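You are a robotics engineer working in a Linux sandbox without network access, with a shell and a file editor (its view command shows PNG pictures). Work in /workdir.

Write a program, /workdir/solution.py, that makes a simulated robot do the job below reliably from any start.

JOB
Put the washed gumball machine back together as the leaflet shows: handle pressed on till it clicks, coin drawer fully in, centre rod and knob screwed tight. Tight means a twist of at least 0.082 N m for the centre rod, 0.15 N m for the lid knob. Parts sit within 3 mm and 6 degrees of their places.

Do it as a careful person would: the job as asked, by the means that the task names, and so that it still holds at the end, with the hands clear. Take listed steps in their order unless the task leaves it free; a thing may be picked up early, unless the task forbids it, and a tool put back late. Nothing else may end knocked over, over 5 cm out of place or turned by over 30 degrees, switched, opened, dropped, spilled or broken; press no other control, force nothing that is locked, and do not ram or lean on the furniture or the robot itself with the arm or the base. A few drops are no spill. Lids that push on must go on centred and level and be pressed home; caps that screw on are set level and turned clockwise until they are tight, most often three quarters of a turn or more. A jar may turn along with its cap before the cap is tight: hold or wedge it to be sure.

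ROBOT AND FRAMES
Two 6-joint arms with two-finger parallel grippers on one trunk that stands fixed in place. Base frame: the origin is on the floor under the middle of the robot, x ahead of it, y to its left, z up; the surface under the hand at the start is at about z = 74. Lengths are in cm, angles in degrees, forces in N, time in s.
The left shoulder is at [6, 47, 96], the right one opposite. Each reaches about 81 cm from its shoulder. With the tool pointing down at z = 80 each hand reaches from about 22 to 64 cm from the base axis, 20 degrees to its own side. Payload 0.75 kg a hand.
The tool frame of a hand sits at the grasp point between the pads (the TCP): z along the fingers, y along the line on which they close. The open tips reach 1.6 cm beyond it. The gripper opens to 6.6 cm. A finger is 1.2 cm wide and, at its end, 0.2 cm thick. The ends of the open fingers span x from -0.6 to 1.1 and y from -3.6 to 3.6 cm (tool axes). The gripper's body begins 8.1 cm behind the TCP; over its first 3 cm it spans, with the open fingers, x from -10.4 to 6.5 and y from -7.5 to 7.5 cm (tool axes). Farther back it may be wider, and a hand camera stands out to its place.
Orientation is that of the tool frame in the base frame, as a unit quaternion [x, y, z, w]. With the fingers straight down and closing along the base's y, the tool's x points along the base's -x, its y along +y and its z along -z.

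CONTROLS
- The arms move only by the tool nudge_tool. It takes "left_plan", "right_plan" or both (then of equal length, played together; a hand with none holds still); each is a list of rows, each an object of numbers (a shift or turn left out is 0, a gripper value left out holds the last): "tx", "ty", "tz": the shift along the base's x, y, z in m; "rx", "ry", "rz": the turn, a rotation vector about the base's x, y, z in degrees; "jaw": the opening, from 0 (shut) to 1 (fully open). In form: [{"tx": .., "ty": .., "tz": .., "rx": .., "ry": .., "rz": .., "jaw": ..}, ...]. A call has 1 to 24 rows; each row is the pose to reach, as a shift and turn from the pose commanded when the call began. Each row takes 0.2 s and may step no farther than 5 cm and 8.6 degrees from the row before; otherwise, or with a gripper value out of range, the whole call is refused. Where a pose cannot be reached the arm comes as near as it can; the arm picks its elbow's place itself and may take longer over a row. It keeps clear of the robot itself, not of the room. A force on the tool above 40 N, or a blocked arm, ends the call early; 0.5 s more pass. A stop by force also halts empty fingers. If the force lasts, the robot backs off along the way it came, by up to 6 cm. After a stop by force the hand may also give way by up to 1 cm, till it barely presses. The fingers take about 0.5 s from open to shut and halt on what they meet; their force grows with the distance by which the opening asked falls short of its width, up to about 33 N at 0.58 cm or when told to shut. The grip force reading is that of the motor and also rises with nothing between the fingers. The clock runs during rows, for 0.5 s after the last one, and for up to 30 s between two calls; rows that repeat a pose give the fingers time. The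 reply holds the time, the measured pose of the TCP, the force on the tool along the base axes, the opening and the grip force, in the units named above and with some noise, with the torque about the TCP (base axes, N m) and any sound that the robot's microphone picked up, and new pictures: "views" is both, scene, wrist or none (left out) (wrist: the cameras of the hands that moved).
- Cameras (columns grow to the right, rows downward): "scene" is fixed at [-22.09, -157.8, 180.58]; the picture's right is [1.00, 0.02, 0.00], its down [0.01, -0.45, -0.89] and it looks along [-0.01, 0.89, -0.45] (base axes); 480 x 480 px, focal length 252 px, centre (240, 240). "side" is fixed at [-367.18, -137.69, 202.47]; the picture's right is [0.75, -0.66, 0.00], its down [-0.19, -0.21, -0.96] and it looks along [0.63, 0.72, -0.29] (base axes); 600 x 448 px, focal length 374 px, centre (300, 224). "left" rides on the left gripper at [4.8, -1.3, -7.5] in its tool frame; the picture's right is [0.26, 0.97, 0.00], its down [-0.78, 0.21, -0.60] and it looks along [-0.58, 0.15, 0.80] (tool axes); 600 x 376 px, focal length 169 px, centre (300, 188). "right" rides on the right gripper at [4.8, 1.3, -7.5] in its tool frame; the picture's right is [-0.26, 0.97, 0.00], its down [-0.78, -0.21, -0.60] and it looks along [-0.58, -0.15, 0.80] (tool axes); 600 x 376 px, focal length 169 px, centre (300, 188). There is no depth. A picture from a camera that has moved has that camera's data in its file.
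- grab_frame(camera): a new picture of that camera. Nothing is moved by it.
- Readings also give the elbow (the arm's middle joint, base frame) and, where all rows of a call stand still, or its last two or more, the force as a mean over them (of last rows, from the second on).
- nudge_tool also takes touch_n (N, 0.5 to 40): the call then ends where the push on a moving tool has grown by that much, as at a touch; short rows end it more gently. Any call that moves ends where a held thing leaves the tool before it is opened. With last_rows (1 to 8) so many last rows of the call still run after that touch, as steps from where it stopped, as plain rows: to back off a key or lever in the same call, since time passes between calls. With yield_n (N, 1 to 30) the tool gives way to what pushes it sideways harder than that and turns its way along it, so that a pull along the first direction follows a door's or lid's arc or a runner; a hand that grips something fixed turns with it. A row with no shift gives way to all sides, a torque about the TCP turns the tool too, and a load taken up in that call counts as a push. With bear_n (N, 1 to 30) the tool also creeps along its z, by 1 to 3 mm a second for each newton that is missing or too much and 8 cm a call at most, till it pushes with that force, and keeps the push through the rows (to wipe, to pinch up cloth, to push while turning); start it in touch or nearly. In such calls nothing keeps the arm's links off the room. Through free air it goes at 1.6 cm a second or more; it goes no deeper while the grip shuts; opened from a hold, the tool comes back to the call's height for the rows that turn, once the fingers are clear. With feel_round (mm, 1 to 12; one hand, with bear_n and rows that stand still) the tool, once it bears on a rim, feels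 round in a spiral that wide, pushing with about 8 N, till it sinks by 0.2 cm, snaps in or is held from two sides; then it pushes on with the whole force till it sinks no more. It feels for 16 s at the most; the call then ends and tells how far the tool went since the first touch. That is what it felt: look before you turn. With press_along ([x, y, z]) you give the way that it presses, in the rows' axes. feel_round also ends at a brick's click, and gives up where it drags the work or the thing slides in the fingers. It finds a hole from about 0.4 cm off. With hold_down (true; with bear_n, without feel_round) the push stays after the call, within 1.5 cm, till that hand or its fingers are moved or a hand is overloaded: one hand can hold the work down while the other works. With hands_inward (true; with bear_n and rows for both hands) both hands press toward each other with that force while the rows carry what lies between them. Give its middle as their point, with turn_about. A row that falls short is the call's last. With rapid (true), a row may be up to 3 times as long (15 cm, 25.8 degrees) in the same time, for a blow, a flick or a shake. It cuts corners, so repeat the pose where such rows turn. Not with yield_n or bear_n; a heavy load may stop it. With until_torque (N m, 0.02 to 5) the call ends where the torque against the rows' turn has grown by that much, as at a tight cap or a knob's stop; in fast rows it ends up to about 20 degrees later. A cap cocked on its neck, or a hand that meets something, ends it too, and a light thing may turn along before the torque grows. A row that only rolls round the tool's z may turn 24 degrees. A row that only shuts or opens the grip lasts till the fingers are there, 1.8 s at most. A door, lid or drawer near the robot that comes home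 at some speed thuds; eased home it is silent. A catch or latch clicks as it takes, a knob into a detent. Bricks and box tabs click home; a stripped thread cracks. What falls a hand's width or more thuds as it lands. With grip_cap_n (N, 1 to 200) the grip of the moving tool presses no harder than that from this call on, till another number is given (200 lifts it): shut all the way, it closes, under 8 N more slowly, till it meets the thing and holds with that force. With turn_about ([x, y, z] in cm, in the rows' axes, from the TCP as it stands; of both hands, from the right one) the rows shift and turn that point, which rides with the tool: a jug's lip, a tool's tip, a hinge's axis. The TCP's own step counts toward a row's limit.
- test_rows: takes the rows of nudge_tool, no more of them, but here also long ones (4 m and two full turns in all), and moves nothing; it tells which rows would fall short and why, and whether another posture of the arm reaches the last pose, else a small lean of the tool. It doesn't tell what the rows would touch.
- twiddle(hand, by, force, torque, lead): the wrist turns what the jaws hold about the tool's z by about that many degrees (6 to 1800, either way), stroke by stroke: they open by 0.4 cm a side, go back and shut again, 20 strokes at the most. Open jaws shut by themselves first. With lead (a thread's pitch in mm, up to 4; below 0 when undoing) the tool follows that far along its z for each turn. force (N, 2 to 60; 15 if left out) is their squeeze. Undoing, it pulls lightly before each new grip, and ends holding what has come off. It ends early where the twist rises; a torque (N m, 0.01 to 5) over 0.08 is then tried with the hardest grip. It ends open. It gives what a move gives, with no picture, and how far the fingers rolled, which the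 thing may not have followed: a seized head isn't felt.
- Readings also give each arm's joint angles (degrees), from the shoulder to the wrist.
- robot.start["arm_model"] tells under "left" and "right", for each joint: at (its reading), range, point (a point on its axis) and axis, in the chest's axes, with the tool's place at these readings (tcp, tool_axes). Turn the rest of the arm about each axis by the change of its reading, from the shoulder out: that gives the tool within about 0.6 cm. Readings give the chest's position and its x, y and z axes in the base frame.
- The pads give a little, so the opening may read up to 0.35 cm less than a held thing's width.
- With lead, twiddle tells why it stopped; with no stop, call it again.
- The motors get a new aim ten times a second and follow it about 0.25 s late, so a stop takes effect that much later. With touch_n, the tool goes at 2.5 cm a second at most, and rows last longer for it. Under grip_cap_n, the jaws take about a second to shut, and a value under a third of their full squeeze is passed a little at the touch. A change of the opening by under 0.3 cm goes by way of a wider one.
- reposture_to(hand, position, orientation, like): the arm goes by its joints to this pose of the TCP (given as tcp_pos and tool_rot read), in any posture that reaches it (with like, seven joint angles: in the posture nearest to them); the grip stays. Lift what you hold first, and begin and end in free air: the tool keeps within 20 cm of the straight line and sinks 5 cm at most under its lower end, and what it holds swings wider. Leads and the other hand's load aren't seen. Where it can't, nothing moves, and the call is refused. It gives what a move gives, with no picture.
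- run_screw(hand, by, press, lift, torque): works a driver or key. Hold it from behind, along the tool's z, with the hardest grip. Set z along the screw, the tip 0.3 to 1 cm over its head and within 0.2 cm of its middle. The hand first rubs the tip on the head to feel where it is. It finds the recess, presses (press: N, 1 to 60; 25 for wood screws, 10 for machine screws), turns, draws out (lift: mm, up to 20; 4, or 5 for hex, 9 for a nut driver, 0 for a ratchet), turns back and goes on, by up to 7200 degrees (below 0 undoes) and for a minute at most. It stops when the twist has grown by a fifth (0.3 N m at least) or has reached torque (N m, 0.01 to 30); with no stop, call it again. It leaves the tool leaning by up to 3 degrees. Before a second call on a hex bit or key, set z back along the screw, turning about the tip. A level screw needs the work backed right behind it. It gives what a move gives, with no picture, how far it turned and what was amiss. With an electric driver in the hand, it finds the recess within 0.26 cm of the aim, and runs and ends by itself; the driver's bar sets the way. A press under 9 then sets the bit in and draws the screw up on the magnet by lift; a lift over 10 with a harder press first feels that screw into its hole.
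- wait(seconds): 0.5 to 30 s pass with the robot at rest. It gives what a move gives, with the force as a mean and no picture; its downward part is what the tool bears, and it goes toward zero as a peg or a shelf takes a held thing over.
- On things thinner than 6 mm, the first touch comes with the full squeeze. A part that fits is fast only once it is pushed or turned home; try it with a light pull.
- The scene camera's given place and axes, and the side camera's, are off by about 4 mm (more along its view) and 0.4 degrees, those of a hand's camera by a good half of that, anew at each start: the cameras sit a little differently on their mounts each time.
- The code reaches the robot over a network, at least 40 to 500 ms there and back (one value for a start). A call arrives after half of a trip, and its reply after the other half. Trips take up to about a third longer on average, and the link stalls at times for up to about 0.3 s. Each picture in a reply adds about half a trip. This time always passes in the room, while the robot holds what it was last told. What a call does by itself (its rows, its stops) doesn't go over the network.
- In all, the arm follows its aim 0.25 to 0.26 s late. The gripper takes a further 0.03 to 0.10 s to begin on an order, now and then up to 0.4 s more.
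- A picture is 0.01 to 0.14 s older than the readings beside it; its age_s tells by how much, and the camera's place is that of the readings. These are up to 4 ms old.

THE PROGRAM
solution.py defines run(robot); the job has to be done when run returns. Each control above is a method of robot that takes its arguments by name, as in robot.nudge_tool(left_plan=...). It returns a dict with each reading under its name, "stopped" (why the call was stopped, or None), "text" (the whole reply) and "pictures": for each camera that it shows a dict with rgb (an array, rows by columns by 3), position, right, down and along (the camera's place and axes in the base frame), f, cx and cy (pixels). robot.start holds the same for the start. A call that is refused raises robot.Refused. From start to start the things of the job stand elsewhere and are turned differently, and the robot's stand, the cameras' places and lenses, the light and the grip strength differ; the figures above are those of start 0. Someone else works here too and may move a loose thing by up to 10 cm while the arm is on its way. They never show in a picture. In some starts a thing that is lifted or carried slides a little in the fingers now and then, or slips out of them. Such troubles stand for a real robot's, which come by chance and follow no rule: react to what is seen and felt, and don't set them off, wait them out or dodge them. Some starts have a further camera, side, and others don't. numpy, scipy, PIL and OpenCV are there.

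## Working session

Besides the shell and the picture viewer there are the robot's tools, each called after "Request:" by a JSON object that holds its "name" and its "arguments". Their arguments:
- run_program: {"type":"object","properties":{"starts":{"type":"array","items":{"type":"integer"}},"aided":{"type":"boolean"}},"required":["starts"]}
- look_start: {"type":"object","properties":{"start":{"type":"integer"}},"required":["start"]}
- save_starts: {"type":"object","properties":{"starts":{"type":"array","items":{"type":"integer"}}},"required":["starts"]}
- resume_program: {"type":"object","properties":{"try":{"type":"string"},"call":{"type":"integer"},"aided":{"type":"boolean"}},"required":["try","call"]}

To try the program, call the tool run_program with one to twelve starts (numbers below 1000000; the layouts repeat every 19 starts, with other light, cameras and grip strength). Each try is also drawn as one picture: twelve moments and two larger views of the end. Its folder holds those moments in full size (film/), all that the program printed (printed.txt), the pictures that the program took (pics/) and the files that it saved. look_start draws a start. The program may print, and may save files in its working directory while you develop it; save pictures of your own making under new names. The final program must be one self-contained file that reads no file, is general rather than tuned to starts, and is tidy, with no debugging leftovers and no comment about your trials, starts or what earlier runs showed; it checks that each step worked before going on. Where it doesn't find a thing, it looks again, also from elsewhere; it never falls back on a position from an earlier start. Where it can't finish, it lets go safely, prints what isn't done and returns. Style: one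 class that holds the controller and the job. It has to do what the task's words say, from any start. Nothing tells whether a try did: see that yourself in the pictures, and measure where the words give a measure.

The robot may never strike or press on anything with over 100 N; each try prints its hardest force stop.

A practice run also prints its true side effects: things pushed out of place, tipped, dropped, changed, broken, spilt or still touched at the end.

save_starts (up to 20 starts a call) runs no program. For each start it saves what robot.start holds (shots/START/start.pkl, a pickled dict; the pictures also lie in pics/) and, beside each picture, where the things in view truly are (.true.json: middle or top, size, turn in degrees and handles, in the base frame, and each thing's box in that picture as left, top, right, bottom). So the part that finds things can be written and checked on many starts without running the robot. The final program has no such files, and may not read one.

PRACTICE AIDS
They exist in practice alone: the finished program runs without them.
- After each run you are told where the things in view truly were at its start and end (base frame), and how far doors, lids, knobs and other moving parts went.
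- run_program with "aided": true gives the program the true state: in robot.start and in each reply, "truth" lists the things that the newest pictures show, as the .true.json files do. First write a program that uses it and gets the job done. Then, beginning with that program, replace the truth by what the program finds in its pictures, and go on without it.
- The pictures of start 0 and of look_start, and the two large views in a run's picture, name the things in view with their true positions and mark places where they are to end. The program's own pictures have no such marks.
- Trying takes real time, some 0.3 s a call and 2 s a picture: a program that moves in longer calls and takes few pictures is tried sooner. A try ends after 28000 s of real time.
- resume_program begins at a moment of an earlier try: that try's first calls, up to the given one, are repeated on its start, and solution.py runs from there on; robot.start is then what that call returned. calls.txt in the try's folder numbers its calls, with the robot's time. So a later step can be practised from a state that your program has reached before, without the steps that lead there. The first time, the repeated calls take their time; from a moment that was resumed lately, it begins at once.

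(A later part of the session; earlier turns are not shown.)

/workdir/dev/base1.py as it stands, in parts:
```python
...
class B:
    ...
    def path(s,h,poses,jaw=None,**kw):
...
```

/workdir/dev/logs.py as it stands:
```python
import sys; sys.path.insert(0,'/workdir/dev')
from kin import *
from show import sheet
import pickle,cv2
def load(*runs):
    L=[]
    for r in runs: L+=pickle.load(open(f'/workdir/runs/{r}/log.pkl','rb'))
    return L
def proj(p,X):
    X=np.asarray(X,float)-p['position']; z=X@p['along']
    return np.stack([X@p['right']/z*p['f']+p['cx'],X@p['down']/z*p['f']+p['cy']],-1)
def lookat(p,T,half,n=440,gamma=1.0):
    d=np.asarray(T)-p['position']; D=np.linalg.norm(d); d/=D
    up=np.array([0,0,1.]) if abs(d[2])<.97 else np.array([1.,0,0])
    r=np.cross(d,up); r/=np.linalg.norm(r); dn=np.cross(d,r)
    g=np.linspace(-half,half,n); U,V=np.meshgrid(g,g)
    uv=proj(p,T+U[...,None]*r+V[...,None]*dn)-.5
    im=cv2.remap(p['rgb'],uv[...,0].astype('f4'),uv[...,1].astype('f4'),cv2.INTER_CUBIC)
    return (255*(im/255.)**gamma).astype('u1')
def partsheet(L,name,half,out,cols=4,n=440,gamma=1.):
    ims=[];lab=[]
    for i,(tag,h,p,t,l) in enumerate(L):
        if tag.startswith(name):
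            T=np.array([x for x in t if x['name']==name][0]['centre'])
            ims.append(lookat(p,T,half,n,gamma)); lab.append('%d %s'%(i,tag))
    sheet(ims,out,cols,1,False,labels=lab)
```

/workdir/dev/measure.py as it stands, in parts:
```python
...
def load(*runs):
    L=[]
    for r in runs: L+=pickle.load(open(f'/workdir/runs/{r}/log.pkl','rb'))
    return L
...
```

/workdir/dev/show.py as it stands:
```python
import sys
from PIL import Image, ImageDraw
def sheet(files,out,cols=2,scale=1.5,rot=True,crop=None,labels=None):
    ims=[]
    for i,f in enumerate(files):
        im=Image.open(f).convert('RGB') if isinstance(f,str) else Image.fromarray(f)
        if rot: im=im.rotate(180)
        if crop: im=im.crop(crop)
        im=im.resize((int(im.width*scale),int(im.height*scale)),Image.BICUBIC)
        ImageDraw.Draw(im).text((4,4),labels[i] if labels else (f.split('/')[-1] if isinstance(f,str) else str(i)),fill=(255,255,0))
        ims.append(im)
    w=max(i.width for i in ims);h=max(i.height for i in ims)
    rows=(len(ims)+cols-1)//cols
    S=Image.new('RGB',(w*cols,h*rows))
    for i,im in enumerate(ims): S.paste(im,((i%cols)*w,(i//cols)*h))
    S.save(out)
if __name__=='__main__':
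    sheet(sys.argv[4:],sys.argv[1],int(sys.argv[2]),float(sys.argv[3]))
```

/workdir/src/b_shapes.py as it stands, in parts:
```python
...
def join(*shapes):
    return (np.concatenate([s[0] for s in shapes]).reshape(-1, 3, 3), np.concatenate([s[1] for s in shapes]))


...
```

```bash
cd /workdir && cat dev/measure.py dev/m_body.py dev/m_parts.py dev/m_finger.py
```

```text
# offline: joint fit of shape parameters and camera poses
import sys; sys.path.insert(0,'/workdir/dev')
exec(open('/workdir/src/a_head.py').read()); exec(open('/workdir/src/b_shapes.py').read())
import pickle
from show import sheet
np.set_printoptions(precision=2,suppress=True,linewidth=200)
def load(*runs):
    L=[]
    for r in runs: L+=pickle.load(open(f'/workdir/runs/{r}/log.pkl','rb'))
    return L
def campose(p):
    M=np.c_[p['right'],p['down'],p['along']]; u,_,vt=np.linalg.svd(M); return pose(p['position'],u@vt)
F=169.1; C0=np.array([299.5,187.5])
def pix(P): return P[...,:2]/P[...,2:]*F+C0
def edges_in(model,T,mask=None):
    p,t,out,facing,border=outline(model,inverse(T)[:3,3])
    P=carry(T,p); uv=pix(P); d=unit(pix(P+.01*t@T[:3,:3].T)-uv); n=np.c_[-d[:,1],d[:,0]]
    ok=facing&(P[:,2]>1)&(uv[:,0]>3)&(uv[:,0]<596)&(uv[:,1]>3)&(uv[:,1]<372)
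    i=np.flatnonzero(ok); ok[i]=~hidden(P[i],carry(T,model['faces']),.06+np.maximum(model['rounding'][i],0)*2.2)
    if mask is not None:
        i=np.flatnonzero(ok); ok[i]=~mask[uv[i,1].astype(int),uv[i,0].astype(int)]
    return p,uv,n,ok
def find(img,uv,n,R,g0=3):
    s=np.arange(-R-3,R+3.01,.5); t=np.c_[n[:,1],-n[:,0]]; prof=0
    for k in (-1.5,-.5,.5,1.5):
        q=(uv+k*t)[:,None]+s[None,:,None]*n[:,None]
        prof=prof+cv2.remap(img,q[...,0].astype('f4'),q[...,1].astype('f4'),cv2.INTER_CUBIC,borderMode=cv2.BORDER_REPLICATE)/4
    g=norm(prof[:,2:]-prof[:,:-2])/1.73; s=s[1:-1]
    mx=cv2.dilate(g,np.ones((1,9),np.uint8))
    pk=(g>=cv2.dilate(g,np.ones((1,3),np.uint8)))&(g>.45*mx); pk[:,:4]=pk[:,-4:]=False
    sc=pk*g/(g+g0*2)*np.exp(-.5*(s/(R*.6))**2); j=sc.argmax(1).clip(1,len(s)-2); r=np.arange(len(j))
    a,b,c=g[r,j-1],g[r,j],g[r,j+1]
    return s[j]+.25*(a-c)/np.minimum(a-2*b+c,-1e-6),pk[r,j]*b**2/(b**2+g0**2)
def fingermask(hand):
    m=np.zeros((376,600),np.uint8)
    P=[np.array([(0,376),(0,290),(10,225),(50,200),(150,205),(245,158),(256,175),(222,340),(200,376)]),np.array([(350,128),(600,112),(600,376),(470,376),(445,320),(350,160)])]
    for p in P: cv2.fillPoly(m,[p if hand=='right' else p*[-1,1]+[600,0]],1)
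    return cv2.dilate(m,np.ones((15,15)))>0
def jointfit(build,par,free,views,spacing=.3,radii=(8,6,4,3,2,2,1.5,1.5),prior=(2,2,2,10,10,10),sig=.3,verbose=True):
    par=dict(par); p0=dict(par); count=sampled(build(par),spacing)['count']; K=len(free)
    for R in radii:
        m=sampled(build(par),count); mk=[sampled(build({**par,k:par[k]+1e-3}),count) for k in free]
        n=K+6*len(views); H=np.zeros((n,n)); b=np.zeros(n); st=[]
        for vi,v in enumerate(views):
            T=v['T']; p,uv,nn,ok=edges_in(m,T,v['mask']); i=np.flatnonzero(ok)
            sl=slice(K+6*vi,K+6*vi+6); W=np.diag(1/np.array(prior,float)**2); H[sl,sl]+=W; b[sl]+=W@step_between(T,v['T0'])
            if len(i)<5: st.append((0,0,0)); continue
            d,w=find(v['img'],uv[i],nn[i],R); J=np.zeros((len(i),n)); eye=inverse(T)[:3,3]
            for k in range(K): J[:,k]=((pix(carry(T,outline(mk[k],eye)[0][i]))-uv[i])*nn[i]).sum(1)/1e-3
            for k in range(6): J[:,K+6*vi+k]=((pix(carry(moved(T,np.eye(6)[k]*1e-3),p[i]))-uv[i])*nn[i]).sum(1)/1e-3
            J[np.abs(J).max(1)>400]=0
            st.append((len(i),np.mean(w*(np.abs(d)<1)),np.median(np.abs(d[w>.5])) if (w>.5).any() else 0))
            w=w/(1+(d/(R*.35))**2)/.25; H+=J.T@(J*w[:,None]); b+=J.T@(w*d)
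        for k,key in enumerate(free): H[k,k]+=1/sig**2; b[k]+=(p0[key]-par[key])/sig**2
        x=np.linalg.solve(H,b); sd=np.sqrt(np.diag(np.linalg.inv(H)))
        for k,key in enumerate(free): par[key]+=x[k]
        for vi,v in enumerate(views): v['T']=moved(v['T'],x[K+6*vi:K+6*vi+6])
    if verbose:
        print(' '.join('%s=%.3f(%.3f)'%(k,par[k],sd[i]) for i,k in enumerate(free))); print(' '.join('%d/%.2f/%.2f'%s for s in st))
    return par
def coarse(model,v,sig=(.7,.7,.7,3,3,3),R=30):
    rng=np.random.default_rng(0)
    for rep in range(2):
        T=v['T']; p,uv,n,ok=edges_in(model,T,v['mask']); i=np.flatnonzero(ok)[::2]
        if len(i)<5: return
        J=np.stack([((pix(carry(moved(T,np.eye(6)[k]*1e-3),p[i]))-uv[i])*n[i]).sum(1)/1e-3 for k in range(6)],1)
        s=np.arange(-R,R+1.); prof=0
        for k in (-3,-1.5,0,1.5,3):
            q=(uv[i]+k*np.c_[n[i,1],-n[i,0]])[:,None]+s[None,:,None]*n[i][:,None]
            prof=prof+cv2.remap(v['img'],q[...,0].astype('f4'),q[...,1].astype('f4'),cv2.INTER_LINEAR,borderMode=cv2.BORDER_REPLICATE)/5
        g=norm(np.gradient(prof,axis=1))/1.73; g=g**2/(g**2+64)
        xs=rng.normal(size=(8000,6))*sig
        for bl,sc in ((3,.3),(2,.15),(1.3,.08),(.8,.04),(.6,.02)):
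            G=cv2.GaussianBlur(cv2.dilate(g,np.ones((1,int(bl)*2+1))),(0,0),sigmaX=bl,sigmaY=.01)
            S=G[np.arange(len(i)),np.clip(np.round(xs@J.T)+R,0,2*R).astype(int)].mean(1)-.005*((xs/sig)**2).sum(1)
            top=xs[np.argsort(-S)[:60]]; xs=np.r_[top,np.repeat(top,50,0)+rng.normal(size=(3000,6))*sig*sc]
        v['T']=moved(T,top[0]); sig=np.array(sig)*.5
def views_of(L,name,offset,idx=None):
    V=[]
    for i,(tag,h,p,t,l) in enumerate(L):
        if (tag.startswith(name) if idx is None else i in idx):
            x=[x for x in t if x['name']==name][0]
            W=pose((x['centre'][0],x['centre'][1],74))@spin(Z,x['yaw'])@shift(*offset); T=inverse(campose(p))@W
            V.append(dict(i=i,img=cv2.GaussianBlur(p['rgb'].astype('f4'),(0,0),.6),rgb=p['rgb'],T=T,T0=T,W=W,mask=fingermask(h),hand=h,cam=campose(p),reading=l))
    return V
def overlay(model,V,out,cols=4,size=440,gamma=.7):
    ims=[]
    for v in V:
        p,uv,n,ok=edges_in(model,v['T'],v['mask']); u=uv[ok] if ok.any() else np.array([[0,0],[600,376.]])
        c=(u.min(0)+u.max(0))/2; s=size/((u.max(0)-u.min(0)).max()*1.1+8)
        im=cv2.warpAffine((255*(v['rgb']/255.)**gamma).astype('u1'),np.array([[-s,0,size/2+s*c[0]],[0,-s,size/2+s*c[1]]]),(size,size),flags=cv2.INTER_CUBIC)
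        for q in u: cv2.circle(im,tuple(np.round((size/2-s*(q-c))*16).astype(int).tolist()),14,(0,255,255),-1,cv2.LINE_AA,4)
        ims.append(im)
    sheet(ims,out,cols,1,False,labels=[str(v['i']) for v in V])
def ortho(v,o,a,b,ra,rb,s=60,gamma=.7,grid=.5):
    A,B=np.meshgrid(np.arange(ra[0],ra[1],1/s),np.arange(rb[1],rb[0],-1/s))
    uv=pix(carry(v['T'],np.array(o)+A[...,None]*a+B[...,None]*b)).astype('f4')
    im=(255*(cv2.remap(v['rgb'],uv[...,0],uv[...,1],cv2.INTER_CUBIC)/255.)**gamma).astype('u1')
    for x in np.arange(np.ceil(ra[0]/grid)*grid,ra[1],grid):
        for y in np.arange(np.ceil(rb[0]/grid)*grid,rb[1],grid): cv2.circle(im,(int((x-ra[0])*s),int((rb[1]-y)*s)),1,(0,255,255),-1)
        cv2.putText(im,'%g'%x,(int((x-ra[0])*s)-8,im.shape[0]-3),0,.35,(255,255,0))
    for y in np.arange(np.ceil(rb[0]/grid)*grid,rb[1],grid): cv2.putText(im,'%g'%y,(0,int((rb[1]-y)*s)+4),0,.35,(255,255,0))
    return im
from measure import *
def body(p):
    g=lambda *k:[p[x] for x in k]
    R,fl,nw,nz=g('R','floor','nw','nz'); h=5.5
    blk=box(-h,h,-h,h,0,9,side=p['rs'],top=p['rt'])
    S=[plain(box(-h,h,-h,h,0,fl,side=0))]
    a0=np.degrees(np.arcsin(nw/R))
    for k in (0,180):
        A=arc(R,0,a0,180-a0,pieces=12)[:,:2]; A=A/norm(A)[:,None]*R
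        O=[(h,nw)]+[tuple(np.clip(q/np.abs(q).max()*h,-h,h)) for q in A[1:-1]]+[(-h,nw)]; O[3]=(h,h); O[9]=(-h,h)
        Q=[plain(prism([A[i],O[i],O[i+1],A[i+1]],fl,9)) for i in range(12)]
        Q+=[plain(box(R,h,-nw,nw,fl,nz)),lines(arc(R,9,a0,180-a0)),lines([(h,-nw,9),(h,-nw,nz),(h,nw,nz),(h,nw,9)])]
        xi=np.sqrt(R*R-nw*nw)
        Q+=[lines([(xi,s*nw,nz),(xi,s*nw,9),(h,s*nw,9)]) for s in (1,-1)]+[lines([(xi,-nw,nz),(xi,nw,nz)])]
        rt,rs=p['rt'],p['rs']
        E=[segment((h-rt,s*nw,9-rt),(h-rt,s*(h-rs),9-rt),X,Z,rt) for s in (1,-1)]+[segment((rs-h,h-rt,9-rt),(h-rs,h-rt,9-rt),Y,Z,rt)]
        Q+=[(np.zeros((0,3,3)),np.array(E))]
        S.append(placed(spin(Z,k),join(*Q)))
    S.append((np.zeros((0,3,3)),blk[1][[0,2,3,5,6,8,9,11]]))
    S.append(lines(arc(R-.02,fl)))
    S.append(lathe([(p['pr'],fl),(p['pr'],p['pz']),(p['ph'],p['pz']),(p['ph'],p['pz']-.01)],10))
    S.append(lines(arc(p['dr'],fl+.02,centre=(0,p['dy']),pieces=16)))
    S.append(lines([(h+.01,y,z) for y,z in ((-p['lw'],p['l0']),(p['lw'],p['l0']),(p['lw'],p['l1']),(-p['lw'],p['l1']))],X,True))
    S.append(lines([(h,y,z) for y,z in ((-p['hw'],p['h0']),(p['hw'],p['h0']),(p['hw'],p['h1']),(-p['hw'],p['h1']))],X,True))
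    S.append(lines([(x,-h-.01,z) for x,z in ((-p['sw'],p['s0']),(p['sw'],p['s0']),(p['sw'],p['s1']),(-p['sw'],p['s1']))],-Y,True))
    for s in (1,-1):
        S.append(box(*sorted((s*p['wi'],s*p['wo'])),-h-p['li'],-h,0,p['wz']))
        S.append(box(*sorted((s*p['lx'],s*p['wo'])),-h-p['lo'],-h-p['li'],0,p['wz']))
    S.append(box(-p['wi'],p['wi'],-h-p['lo'],-h,0,p['bz']))
    return join(*S)
par=dict(R=4.8,floor=6.2,nw=.95,nz=8.2,rs=.4,rt=0,pr=.7,pz=8.2,ph=.3,dr=1.1,dy=-3,lw=4.,l0=3.85,l1=6.45,hw=2.1,h0=.6,h1=2.9,sw=1.3,s0=1.15,s1=3.35,wi=2.65,wo=3.05,li=.5,lo=.8,wz=8.,lx=2.05,bz=.5)
if __name__=='__main__':
    L=load('005_start5'); V=views_of(L,'gumball machine body',(0,.4,0)); m=sampled(body(par),.3)
    for v in V: coarse(m,v)
    jointfit(body,par,[],V,radii=(5,4,3))
    par=jointfit(body,par,[k for k in par if k not in('rt','wz')],V,radii=(5,4,3,2,2,1.5,1.5))
    ims=[ortho(V[3],(0,-6.3,0),X,Z,(1,4),(6.5,9.5),140),ortho(V[3],(0,-6.3,0),X,Z,(-4,-1),(6.5,9.5),140),ortho(V[3],(0,-6.3,0),X,Z,(1,4),(-.5,2.5),140),ortho(V[2],(0,0,8.5),X,Y,(1,4),(-7.5,-4.5),140),ortho(V[12],(0,0,8.5),X,Y,(1,4),(-7.5,-4.5),140),ortho(V[13],(0,0,8.5),X,Y,(-4,-1),(-7.5,-4.5),140),ortho(V[13],(-3.05,0,0),Y,Z,(-7.5,-4.5),(6.5,9.5),140),ortho(V[5],(3.05,0,0),Y,Z,(-7.5,-4.5),(6.5,9.5),140)]
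    sheet(ims,'/tmp/a.png',4,1,False)
    pickle.dump((par,V),open('/tmp/body.pkl','wb'))
    for v in V:
        true=v['W']@inverse(v['T']); E=true@inverse(v['cam']); tcp=np.array(v['reading']['right_tcp_pos'])
        print(v['i'],'rot',rotvec(E),'tcp err',carry(E,tcp)-tcp,np.delete(v['reading']['right_joint angles'],2))
from measure import *
def ring4(x0,x1,y0,y1,z): return lines([(x0,y0,z),(x1,y0,z),(x1,y1,z),(x0,y1,z)],closed=True)
def drawer(p):
    w,t=p['w'],p['t']
    return join(box(p['x0'],p['x1'],-w,w,p['z0'],p['h'],side=p['rs']),ring4(p['x0']+t,p['x1']-t,-w+t,w-t,p['h']),box(p['x1'],p['x2'],-2.4,2.4,0,p['ph']),
      box(p['x2'],p['x3'],-p['tw'],p['tw'],p['t0'],p['t1'],side=.1,top=.1,foot=.1))
def handle(p):
    return join(box(-1.9,1.9,-p['w'],p['w'],p['z0'],p['h'],side=p['r'],top=p['r'],foot=p['r']),box(-p['sx'],p['sx'],-p['sy'],p['sy'],0,p['z1']))
def chute(p):
    y0,y1=p['y0'],p['y1']
    S=[clear(box(-2.5,2.5,y0,y1,0,p['h']))]+[plain(box(*a)) for a in ((-2.5,-p['w'],y0,y1,0,p['h']),(p['w'],2.5,y0,y1,0,p['h']),(-2.5,2.5,y0,y1,0,p['w0']),(-2.5,2.5,y0,y1,p['w1'],p['h']))]
    S+=[lines([(-p['w'],y,p['w0']),(p['w'],y,p['w0']),(p['w'],y,p['w1']),(-p['w'],y,p['w1'])],closed=True) for y in (y0,y1)]
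    S+=[box(*sorted((s*p['ti'],s*p['to'])),p['f0'],y0,p['b'],p['sh']) for s in (1,-1)]+[box(-p['ti'],p['ti'],p['f0'],p['f1'],p['b'],p['fh']),plain(box(-p['ti'],p['ti'],p['f0'],y0,p['b'],.3))]
    return join(*S)
def plate(p):
    return join(box(-2.5,2.5,-p['l'],p['l'],0,p['t']),box(-p['bw'],p['bw'],p['b0'],p['b1'],p['t'],p['bh'],side=.06,top=.06),ring4(-p['lw'],p['lw'],p['l0'],p['l1'],p['bh']+.01),
       placed(shift(0,p['sy']),join(lathe([(p['br'],p['t']),(p['br'],p['bz']),(0,p['bz'])]),box(-p['s'],p['s'],-p['s'],p['s'],p['bz'],p['sz'],top=.08))))
def knob(p): return lathe([(1.28,0),(1.28,p['z1']),(p['r2'],p['z2']),(0,p['h'])],crease=0.01)
def wheel(p):
    return join(lathe([(4.6,0),(4.6,p['t']),(p['hr'],p['t']),(p['hr'],p['h']),(p['ir'],p['h']),(p['ir'],0)]),*[lines(arc(p['pr'],p['t'],centre=turn(Z*(p['a']+k*120))[:2,0]*p['pd'],pieces=14)) for k in range(3)])
def lid(p): return lathe([(4.55,0),(4.55,p['t']),(p['hr'],p['t2']),(p['hr'],p['h']),(p['ir'],p['h']),(p['ir'],1.)])
def baffle(p):
    S=[lathe([(4.6,0),(4.6,p['t']),(p['hr'],p['t']),(p['hr'],p['h']),(p['ir'],p['h']),(p['ir'],0)])]
    S+=[placed(spin(Z,k),join(box(4.55,p['tl'],-p['tw'],p['tw'],0,p['t']),ring4(-p['ww'],p['ww'],p['w0'],p['w1'],p['t']))) for k in (0,180)]
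    return join(*S)
def ring(p): return lathe([(p['r0'],0),(p['r0'],p['z0']),(5.5,p['z0']),(5.5,p['h']),(p['r1'],p['h']),(p['r1'],p['z1']),(p['r2'],p['z1']),(p['r2'],0)],32)
PARTS={'coin drawer':(drawer,dict(w=2.,t=.2,x0=-4.05,x1=1.8,x2=2.05,x3=4.05,z0=0,h=2.1,rs=.3,ph=2.7,tw=.55,t0=.3,t1=2.15)),
 'turning handle':(handle,dict(w=.55,z0=1.3,h=2.4,r=.2,sx=.7,sy=.7,z1=1.1)),
 'gumball chute':(chute,dict(y0=1.1,y1=1.5,h=3.4,w=1.2,w0=.7,w1=2.8,ti=1.2,to=1.5,f0=-1.5,f1=-1.2,b=0,sh=2.2,fh=1.6)),
 'coin plate':(plate,dict(l=2.4,t=.35,bw=1.5,b0=.9,b1=2.3,bh=1.6,lw=1.4,l0=1.,l1=2.2,sy=-1.,br=.9,bz=.6,s=.3,sz=1.6)),
 'lid knob':(knob,dict(z1=1.4,r2=.8,z2=1.7,h=1.8)),
 'dispensing wheel':(wheel,dict(t=1.,hr=1.3,h=2.,ir=.8,pr=1.1,pd=3.,a=-90)),
 'globe lid':(lid,dict(t=.9,t2=1.3,hr=1.3,h=2.3,ir=.4)),
 'baffle plate':(baffle,dict(t=.3,hr=1.1,h=1.5,ir=.4,tl=5.4,tw=.8,ww=1.3,w0=1.5,w1=4.)),
 'globe ring':(ring,dict(r0=4.7,z0=.6,h=1.6,r1=5.1,z1=.9,r2=4.2))}
if __name__=='__main__':
    L=load('005_start5','005_start10','005_start9'); outs=[]
    for name in sys.argv[1:]:
        f,par=PARTS[name]; V=views_of(L,name,(0,0,0)); m=sampled(f(par),.2)
        for v in V:
            tcp=np.array(v['reading'][v['hand']+'_tcp_pos']); v['T0']=v['T']
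            coarse(m,v,sig=(.8,.8,.5,2.5,2.5,2.5),R=40)
        V=[v for v in V if edges_in(m,v['T'],v['mask'])[3].sum()>25]
        print(name); par=jointfit(f,par,list(par),V,.15,radii=(6,6,5,4,3,2,2,1.5,1.5),prior=(2,2,2,4,4,4))
        pickle.dump((par,V),open('/tmp/%s.pkl'%name,'wb'))
        overlay(sampled(f(par),.15),V,'/tmp/o.png',9,210,.6); outs.append(cv2.imread('/tmp/o.png'))
    cv2.imwrite('/tmp/a.png',np.vstack(outs))
from measure import *
def finger(p,g):
    S=[]
    for s in (1,-1):
        P=lambda x,z,t=0:(x,s*(g/2+p['y0']+p['k']*(p['zt']-z)+t),z)
        zt=p['zt']
        A,B,C,E=P(p['xa'],zt),P(p['xb'],zt),P(p['xc'],-4),P(p['xe'],-4)
        B2,C2=P(p['xb'],zt,p['t0']),P(p['xb']+(p['xc']-p['xb'])*(zt+2)/(zt+4)+p['dx'],-2,p['t1'])
        S+=[lines([E,A,B],-s*Y),lines([B2,C2],X),lines([P(p['x1'],-4),P(p['x0'],p['z0'])],-s*Y),lines([P(p['x2'],-4),P(p['x0']+(p['x2']-p['x0'])*.55,p['z0']+(-4-p['z0'])*.55)],-s*Y)]
    return join(*S)
par=dict(y0=0,k=.08,zt=1.6,xa=-.35,xb=.7,xc=1.95,xe=-1.45,t0=.2,t1=1.3,dx=0,x0=.2,z0=-.7,x1=-.7,x2=1.2)
V=[]
def add(p,l,h,key):
    tool=pose(l[h+'_tcp_pos'],Rotation.from_quat(l[h+'_tool_rot']).as_matrix()); M=inverse(tool)@campose(p)
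    V.append(dict(i=key,img=cv2.GaussianBlur(p['rgb'].astype('f4'),(0,0),.6),rgb=p['rgb'],T=inverse(M),T0=inverse(M),mask=None,hand=h,g=l[h+'_finger_gap'],M=M))
for s in range(19):
    d=pickle.load(open(f'/workdir/shots/{s}/start.pkl','rb'))
    for h in ('left','right'): add(d['pictures'][h],d,h,'%d%s'%(s,h[0]))
print(np.array([v['M'][:3,3] for v in V]).reshape(19,6))
m=sampled(finger(par,6.6),.15)
for v in V: coarse(m,v,sig=(.25,.25,.25,.3,.3,.3),R=30)
par=jointfit(lambda p:finger(p,6.6),par,list(par),V,.15,radii=(14,12,10,8,6,5,4,3,2,2,1.5,1.5),prior=(.23,.23,.23,.23,.23,.23))
D=np.array([step_between(v['T0'],v['T']) for v in V]); print(D.mean(0),D.std(0))
overlay(sampled(finger(par,6.6),.15),V[:4],'/tmp/a.png',4,450,.5)
pickle.dump(par,open('/tmp/finger.pkl','wb'))
```

View /workdir/start0/pics/000_scene.png

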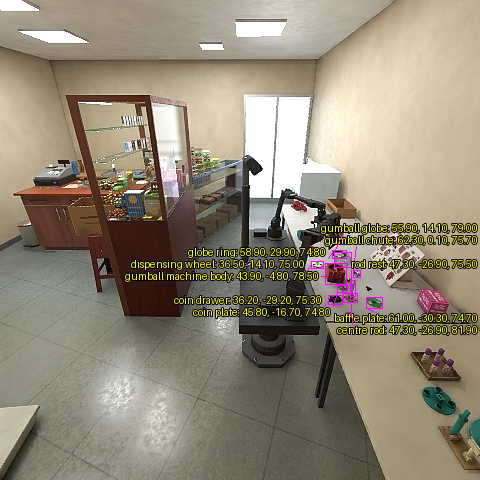

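```bash
cd /workdir && export OMP_NUM_THREADS=1 && cat > /tmp/lay.py <<'E'
import json,glob,pickle,numpy as np
names=['gumball machine body','coin drawer','gumball chute','coin plate','turning handle','dispensing wheel','baffle plate','centre rod','globe ring','gumball globe','globe lid','lid knob']
print('   '+' '.join('%-13s'%n.split()[-1] for n in names))
for s in range(19):
    T={}
    for f in glob.glob(f'/workdir/shots/{s}/pics/*.true.json'):
        d=json.load(open(f))
        for t in (d if isinstance(d,list) else d.get('things',d)):
            T[t['name']]=t
    print('%2d '%s+' '.join('%3.0f,%3.0f,%4.0f '%(T[n]['centre'][0],T[n]['centre'][1],T[n]['yaw']) if n in T else '     -       ' for n in names))
print([ (k,T[k]) for k in T if k not in names])
print(T['gumball globe'],T['centre rod'])
E
python /tmp/lay.py; ls shots/0/pics; cat runs/004_start4/printed.txt | tail -30 | cut -c1-400
```

```text
   body          drawer        chute         plate         handle        wheel         plate         rod           ring          globe         lid           knob         
 0  44, -5,  -8   36,-29,-167   62,  0, 102   46,-17, -74   63,-18, 129   36, 14,-152   61,-30,  98   47,-27, -68   59, 30, 136   56, 14,   1   38, 40, 162       -       
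 1  40,  6,-139   44,-11,-169   55,  7,  26   30,-19, 173   36,-15,  62   31, 29,   9   52,-28, 128   63, -8, -98   60, 45,-105   60, 20, -74   45, 28, -75   35,-35, 117 
 2  52, -8, 176   35,-23,-155   43,  4, 168   52,-34,-101   45,  9, -10   38, 18, -48   66,-37, -76   53,-20,-102   70, 37,-174   57, 18,  69   48, 40,  68   38, -6, -42 
 3  58, -3, 112   29,-11,-115   45, 12, -28   28,  6,  90   37,-14, -69   33, 17,  86   49,-32,  53   47,-19,-100   60, 39, 108   58, 16, 136   35, 35, -46   34,-27,-132 
 4  27,  0,-161   33, 16,  70   44, 41, 118   34,-26,  55   43,  3, 167   39, 55, -83   53,-28, 163   40,-17, -69   66, 37, -76   48, 24,  57   30, 38,-163   48,-17,-110 
 5  46,-15, -55   40,-34, -99   60, 18, 134   33,-21,  99   39,-43,-104   42,  6,  -4   69,-45, 177   66,-22, -74   51, 34, 179   58,  6, 173   36, 21,-120   52,-48, 160 
 6  47,-11, -65   70,-31,-117   34,-13, -85   60,-19, -10   47,-28,-150   39,  7,  -7   43,-42, 164   55,-28, -77   55, 32,-165   61, 13, 155   37, 26,-109   38,-25, 124 
 7  65,-10,  76   41,-19, -89   47, -4,  61   38,  0, 108   34,-19, 156   35, 15,-178   69,-39,  28   62,-22, -75   62, 30,-124   57,  9,-166   40, 31, -34   54,-16,  85 
 8  52,-11, -97   63,-30, -69   38, 11, -22   38, -8, 154   52,-31,-173   52, 10, -81   58,-43, 176   75,-20, -68   60, 32,-114   74, 12, 180   45, 23, -82   41,-45, 115 
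 9  52,-15,  20   31,-15, 174   36,  2,-116   39,-49,-129   27, -0,  73   29, 13, -31   28,-39, 106   38,-22, -85   57, 18, -18   59,  1,  92   37, 28, -97   51,-34,  64 
10  40,-13,  -1   58, -1,  68   41, 26,  79   37,-31,  47   27,  5,-157   30, 15,  22   53,-32, -36   53,-20, -81   64, 39, 112   54, 20, -44   37, 40, -18       -       
11  44,-10,-146   64, -6, 158   31,  9,  72   36,-30, -11   38,  4, -99   48, 22,  91   52,-32,-150   58,-19, -85   68, 44, 154   64, 10,  24   37, 39, 166   70,-24, -84 
12  64,-19,  71   49,-55, -15   46,-45,  13   45,-33, 133   38,-34, -61   36, -1,  -7       -         59,-34, -69   59, 24,-169   57,  4,  20   35, 16, 161   32,-55,-153 
13  46,-11, -42   62,-25,   6   66, -9,-124   38,-25,  96   39,-46,  29   42,  6, 112   74,-51, 134   54,-41, -88   64, 20, 156   63,  3, -90   48, 24,  36   64,-34, 118 
14  42,-10, 106       -         32, 11, -22   50,-26,-160   56,-18,-178   50, 19, 120   38,-33, -61   65,-18, -89   69, 44,-102   68, 17,-152   42, 40, -49   31,-14, -38 
15  53,-18,-155   30,-13,-170   32, -2, -51   39,-31,  74   32,-26,  93   44, 17,-127   54,-46, -38   56,-31, -88   60, 19,-107   51, -1,  96   34, 31,-164   34,-21, -96 
16  33, 10, -84   30,-12,  14   40, -3,-123   44,-17, 163   39,-10,  52   50, 11,-177   49,-38, -88   43,-26, -95   51, 40,-109   64, 10,-171   50, 26, 174   36,-33,  73 
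17  67,-12,  47   62,-48, 180   52,-20, 118   34,-26,-156   46,-18,  36   47,  6,  75   48,-34,  24   61,-35, -72   54, 28, 111   62,  9,-103   36, 22, -46   33, -5,  26 
18  63,-10,  97   49,-14, -62   66, 36, 163   41,-19, -93   37,-37, 102   39, 12,-115   62,-41, -27   53,-27,-114   51, 38, -37   60, 12, -17   34, 32,-179   47,  1, 131 
[('rod rest', {'name': 'rod rest', 'centre': [52.8, -26.8, 75.5], 'size': [6.0, 6.0, 3.0], 'yaw': -114.0, 'tilt': 0, 'foot_top_z': [74.0, 77.0], 'box': [58, 131, 103, 150]})]
{'name': 'gumball globe', 'centre': [60.3, 12.3, 79.0], 'size': [12.8, 12.8, 10.0], 'yaw': -17.0, 'tilt': 0, 'foot_top_z': [74.0, 84.0], 'box': [249, 192, 302, 250]} {'name': 'centre rod', 'centre': [52.8, -26.8, 81.9], 'size': [1.2, 1.4, 14.0], 'yaw': -114.0, 'tilt': 0, 'foot_top_z': [74.9, 88.9]}
000_left.json
000_left.png
000_left.true.json
000_right.json
000_right.png
000_right.true.json
000_scene.json
000_scene.png
000_scene.true.json
000_side.json
000_side.png
000_side.true.json
right -16 7 75 [ 74.60616026 -11.94525004  99.98522295] [ 32.35693982  59.11549791  33.04955687 -57.72633069  24.88714942
  61.01052091] 7.675022682015076
right -16 -1 60 [ 72.82153242 -11.8762957   94.06591541] [ 32.51587663  61.12406047  31.20745115 -34.0571942   34.29221899
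  40.24972365] 6.569669151583273
right -16 -9 50 [ 70.57088098 -11.87706177  87.45746788] [ 32.87632517  62.44068467  35.81027032 -27.52060054  36.9985212
  36.65124745] 5.570004561360292
right -8 7 75 [74.13017957 -4.14091655 99.98522295] None 7.613025053347447
right -8 -1 75 [70.52752854 -4.43578881 92.85717076] [ 39.8401276   66.63908467  31.79767726 -73.38298723  26.89772137
  78.90373198] 7.597450622836448
right -8 -9 60 [68.73118983 -4.29466082 86.93786322] None 6.498020288756536
right 0 7 75 [73.65269101  3.680528   99.98522295] None 7.551304169396484
right 0 -1 75 [70.05333871  3.38259034 92.85717076] None 7.532988236069434
right 0 -9 60 [68.24500304  3.57996883 86.93786322] None 6.440725065504149
left 16 7 60 [ 74.09671655  24.05700179 101.19396761] [ 22.05965144  43.82707554  50.64443504 -26.49801575  28.94230742
  30.9053216 ] 6.438928227050932
left 16 -1 60 [70.48769568 23.83077781 94.06591541] [ 23.64809169  39.98005522  71.75525487 -56.22390514  16.24485232
  63.07098085] 6.424748801876767
left 16 -9 45 [68.96330742 23.29323245 87.6248013 ] [ 23.79191118  45.67360478  65.74463062 -24.41273339  26.69818093
  32.96577944] 4.888885777321645
left 8 7 65 [ 74.07926628  16.31470869 100.84565088] [ 28.79776252  52.12012728  38.70720205 -35.78486358  30.37544454
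  40.17509925] 6.777516577153224
left 8 -1 60 [71.11757433 15.98135662 94.06591541] [ 30.14476216  48.82963293  55.08446878 -45.47535358  24.38185002
  53.04294075] 6.352758727897858
left 8 -9 45 [69.58268109 15.36492849 87.6248013 ] [ 30.23828494  55.89306571  45.92528982 -22.91397524  37.0925617
  32.61218442] 4.8311357453371375
```

```bash
cd /workdir && export OMP_NUM_THREADS=1 && python - <<'E'
import sys; sys.path.insert(0,'dev')
from logs import *
import pickle
ims=[]
for s in (0,8):
    d=pickle.load(open(f'shots/{s}/start.pkl','rb'))
    ims+=[d['pictures']['left']['rgb'],d['pictures']['right']['rgb']]
sheet(ims,'/tmp/a.png',2,1.4)
L=load('005_start10','005_start9')
partsheet(L,'gumball globe',9,'/tmp/b.png',4,440)
partsheet(L,'centre rod',9,'/tmp/c.png',4,440)
print([x[0] for x in L])
E
```

```text
['gumball chute 0 89', 'gumball chute 0 50', 'gumball chute 90 50', 'gumball chute 180 50', 'gumball chute 270 50', 'gumball chute 135 30', 'gumball chute 225 30', 'gumball chute 315 30', 'dispensing wheel 0 89', 'dispensing wheel 20 50', 'dispensing wheel 200 35', 'dispensing wheel 110 25', 'globe lid 0 89', 'globe lid 20 50', 'globe lid 200 35', 'globe lid 110 25', 'globe ring 0 89', 'globe ring 20 50', 'globe ring 200 35', 'gumball globe 0 89', 'gumball globe 20 50', 'gumball globe 110 20', 'coin plate 0 89', 'coin plate 0 50', 'coin plate 90 50', 'coin plate 180 50', 'coin plate 270 50', 'coin plate 45 30', 'coin plate 135 30', 'coin plate 225 30', 'coin plate 315 30', 'baffle plate 0 89', 'baffle plate 20 50', 'baffle plate 200 35', 'baffle plate 110 25', 'centre rod 0 89', 'centre rod 0 30', 'centre rod 90 30', 'centre rod 200 30']
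```

View /tmp/a.png

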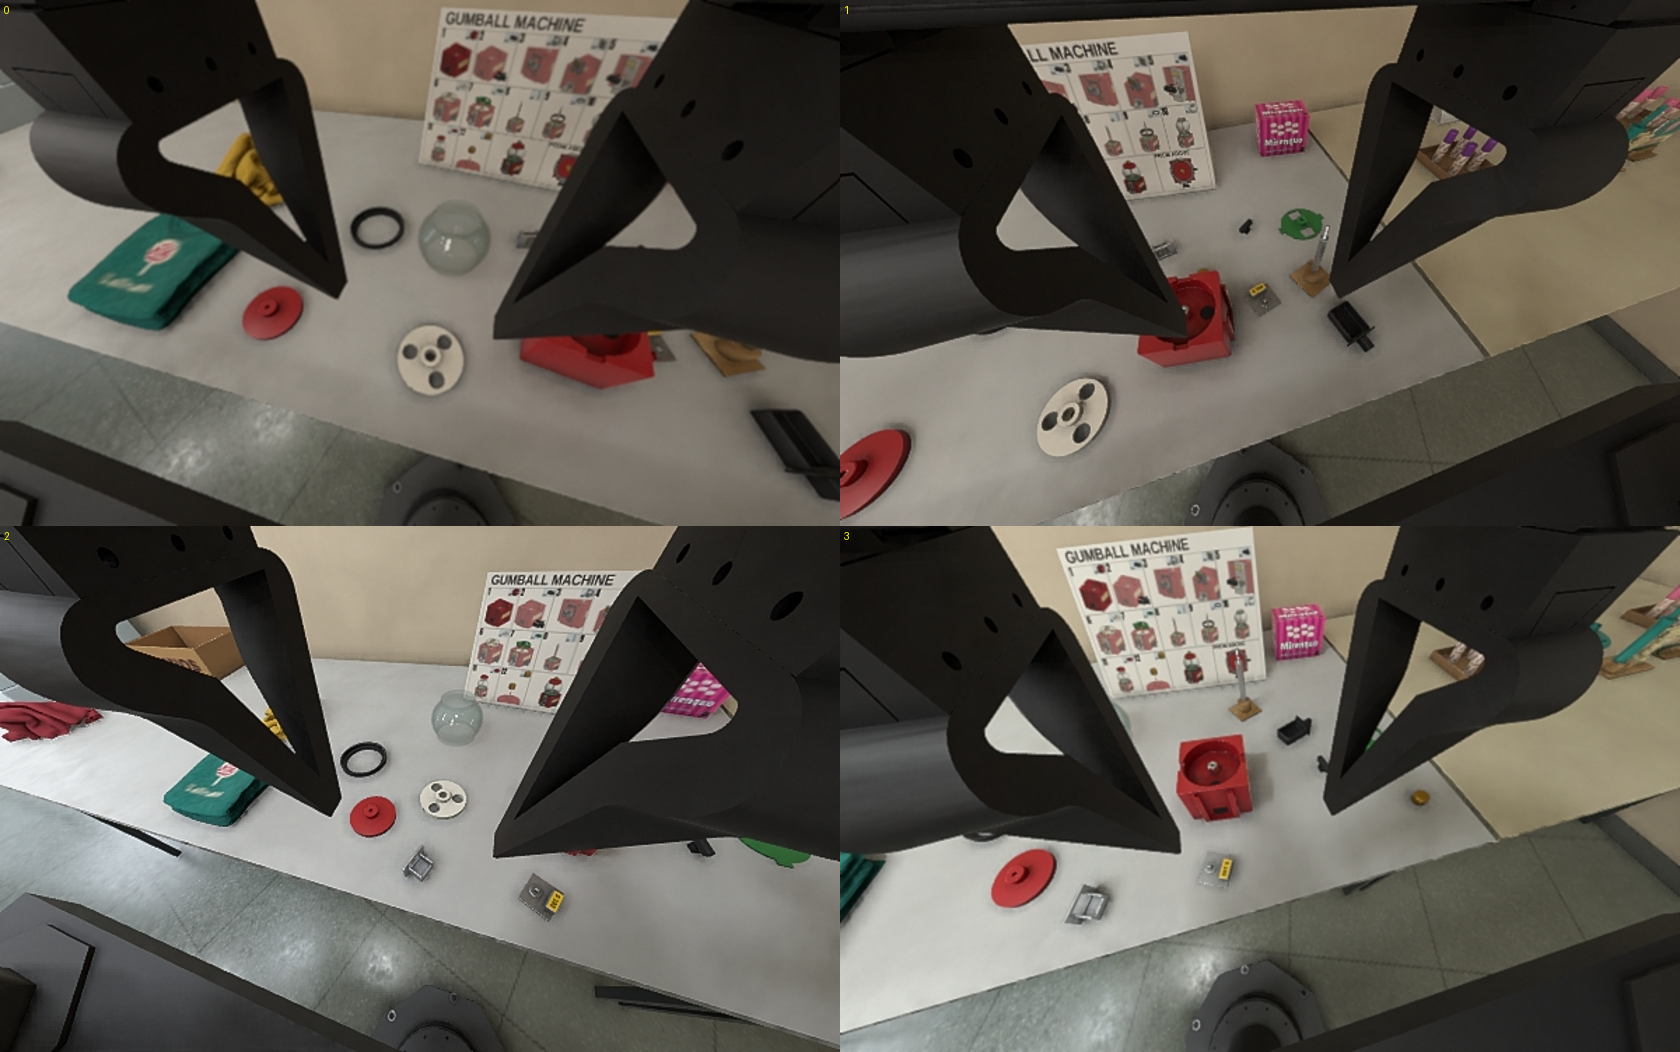

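View /tmp/b.png

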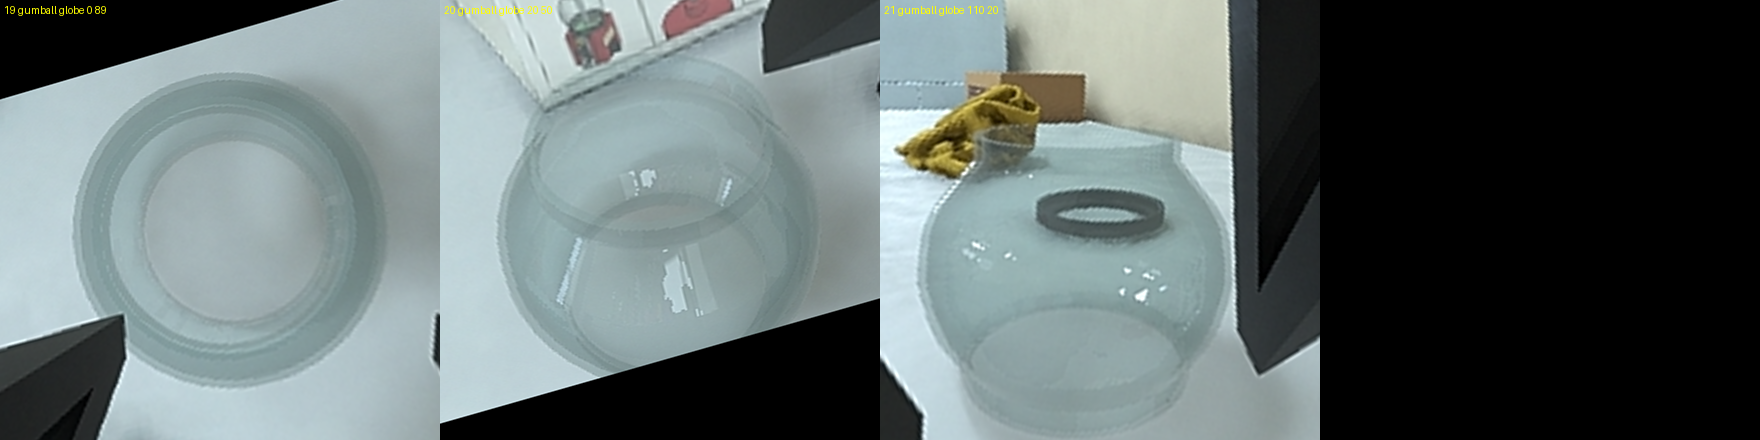

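View /tmp/c.png

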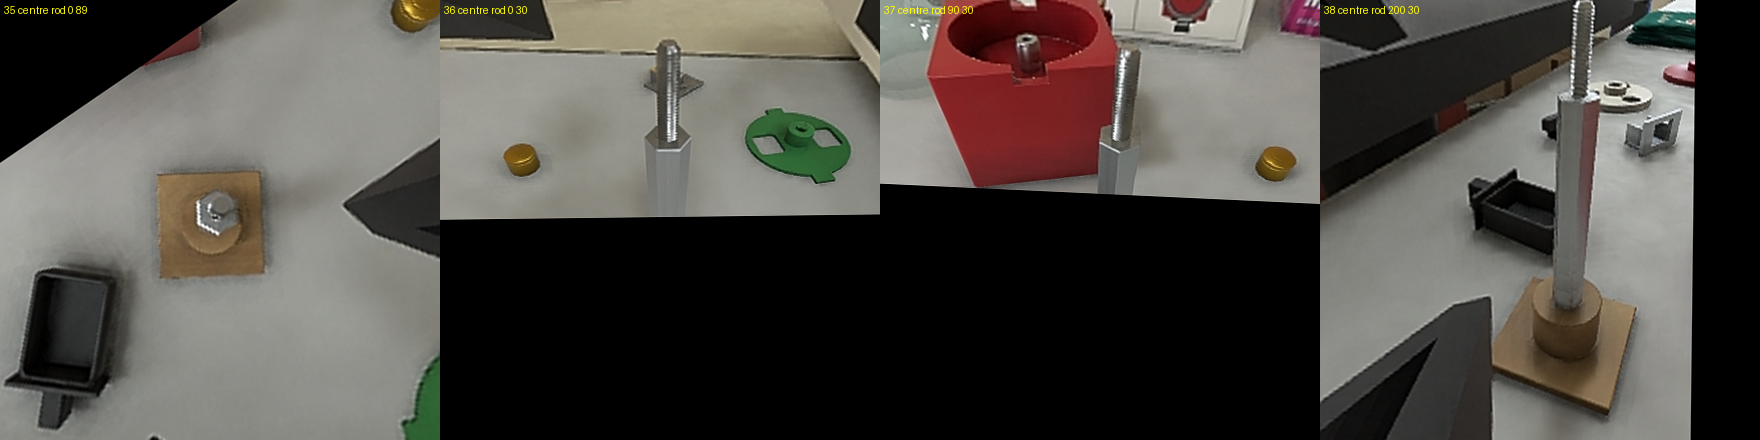

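```bash
cd /workdir && export OMP_NUM_THREADS=1 && python - <<'E'
import sys; sys.path.insert(0,'dev')
from logs import *
L=load('004_start4')
print([(i,x[0]) for i,x in enumerate(L)])
sheet([x[2]['rgb'] for x in L[-6:]],'/tmp/a.png',2,1.5)
sheet([x[2]['rgb'] for x in L[:6]],'/tmp/b.png',2,1.5)
E
```

```text
[(0, 'leaf -16 7'), (1, 'leaf -16 -1'), (2, 'leaf -16 -9'), (3, 'leaf -8 -1'), (4, 'leaf 16 7'), (5, 'leaf 16 -1'), (6, 'leaf 16 -9'), (7, 'leaf 8 7'), (8, 'leaf 8 -1'), (9, 'leaf 8 -9')]
```

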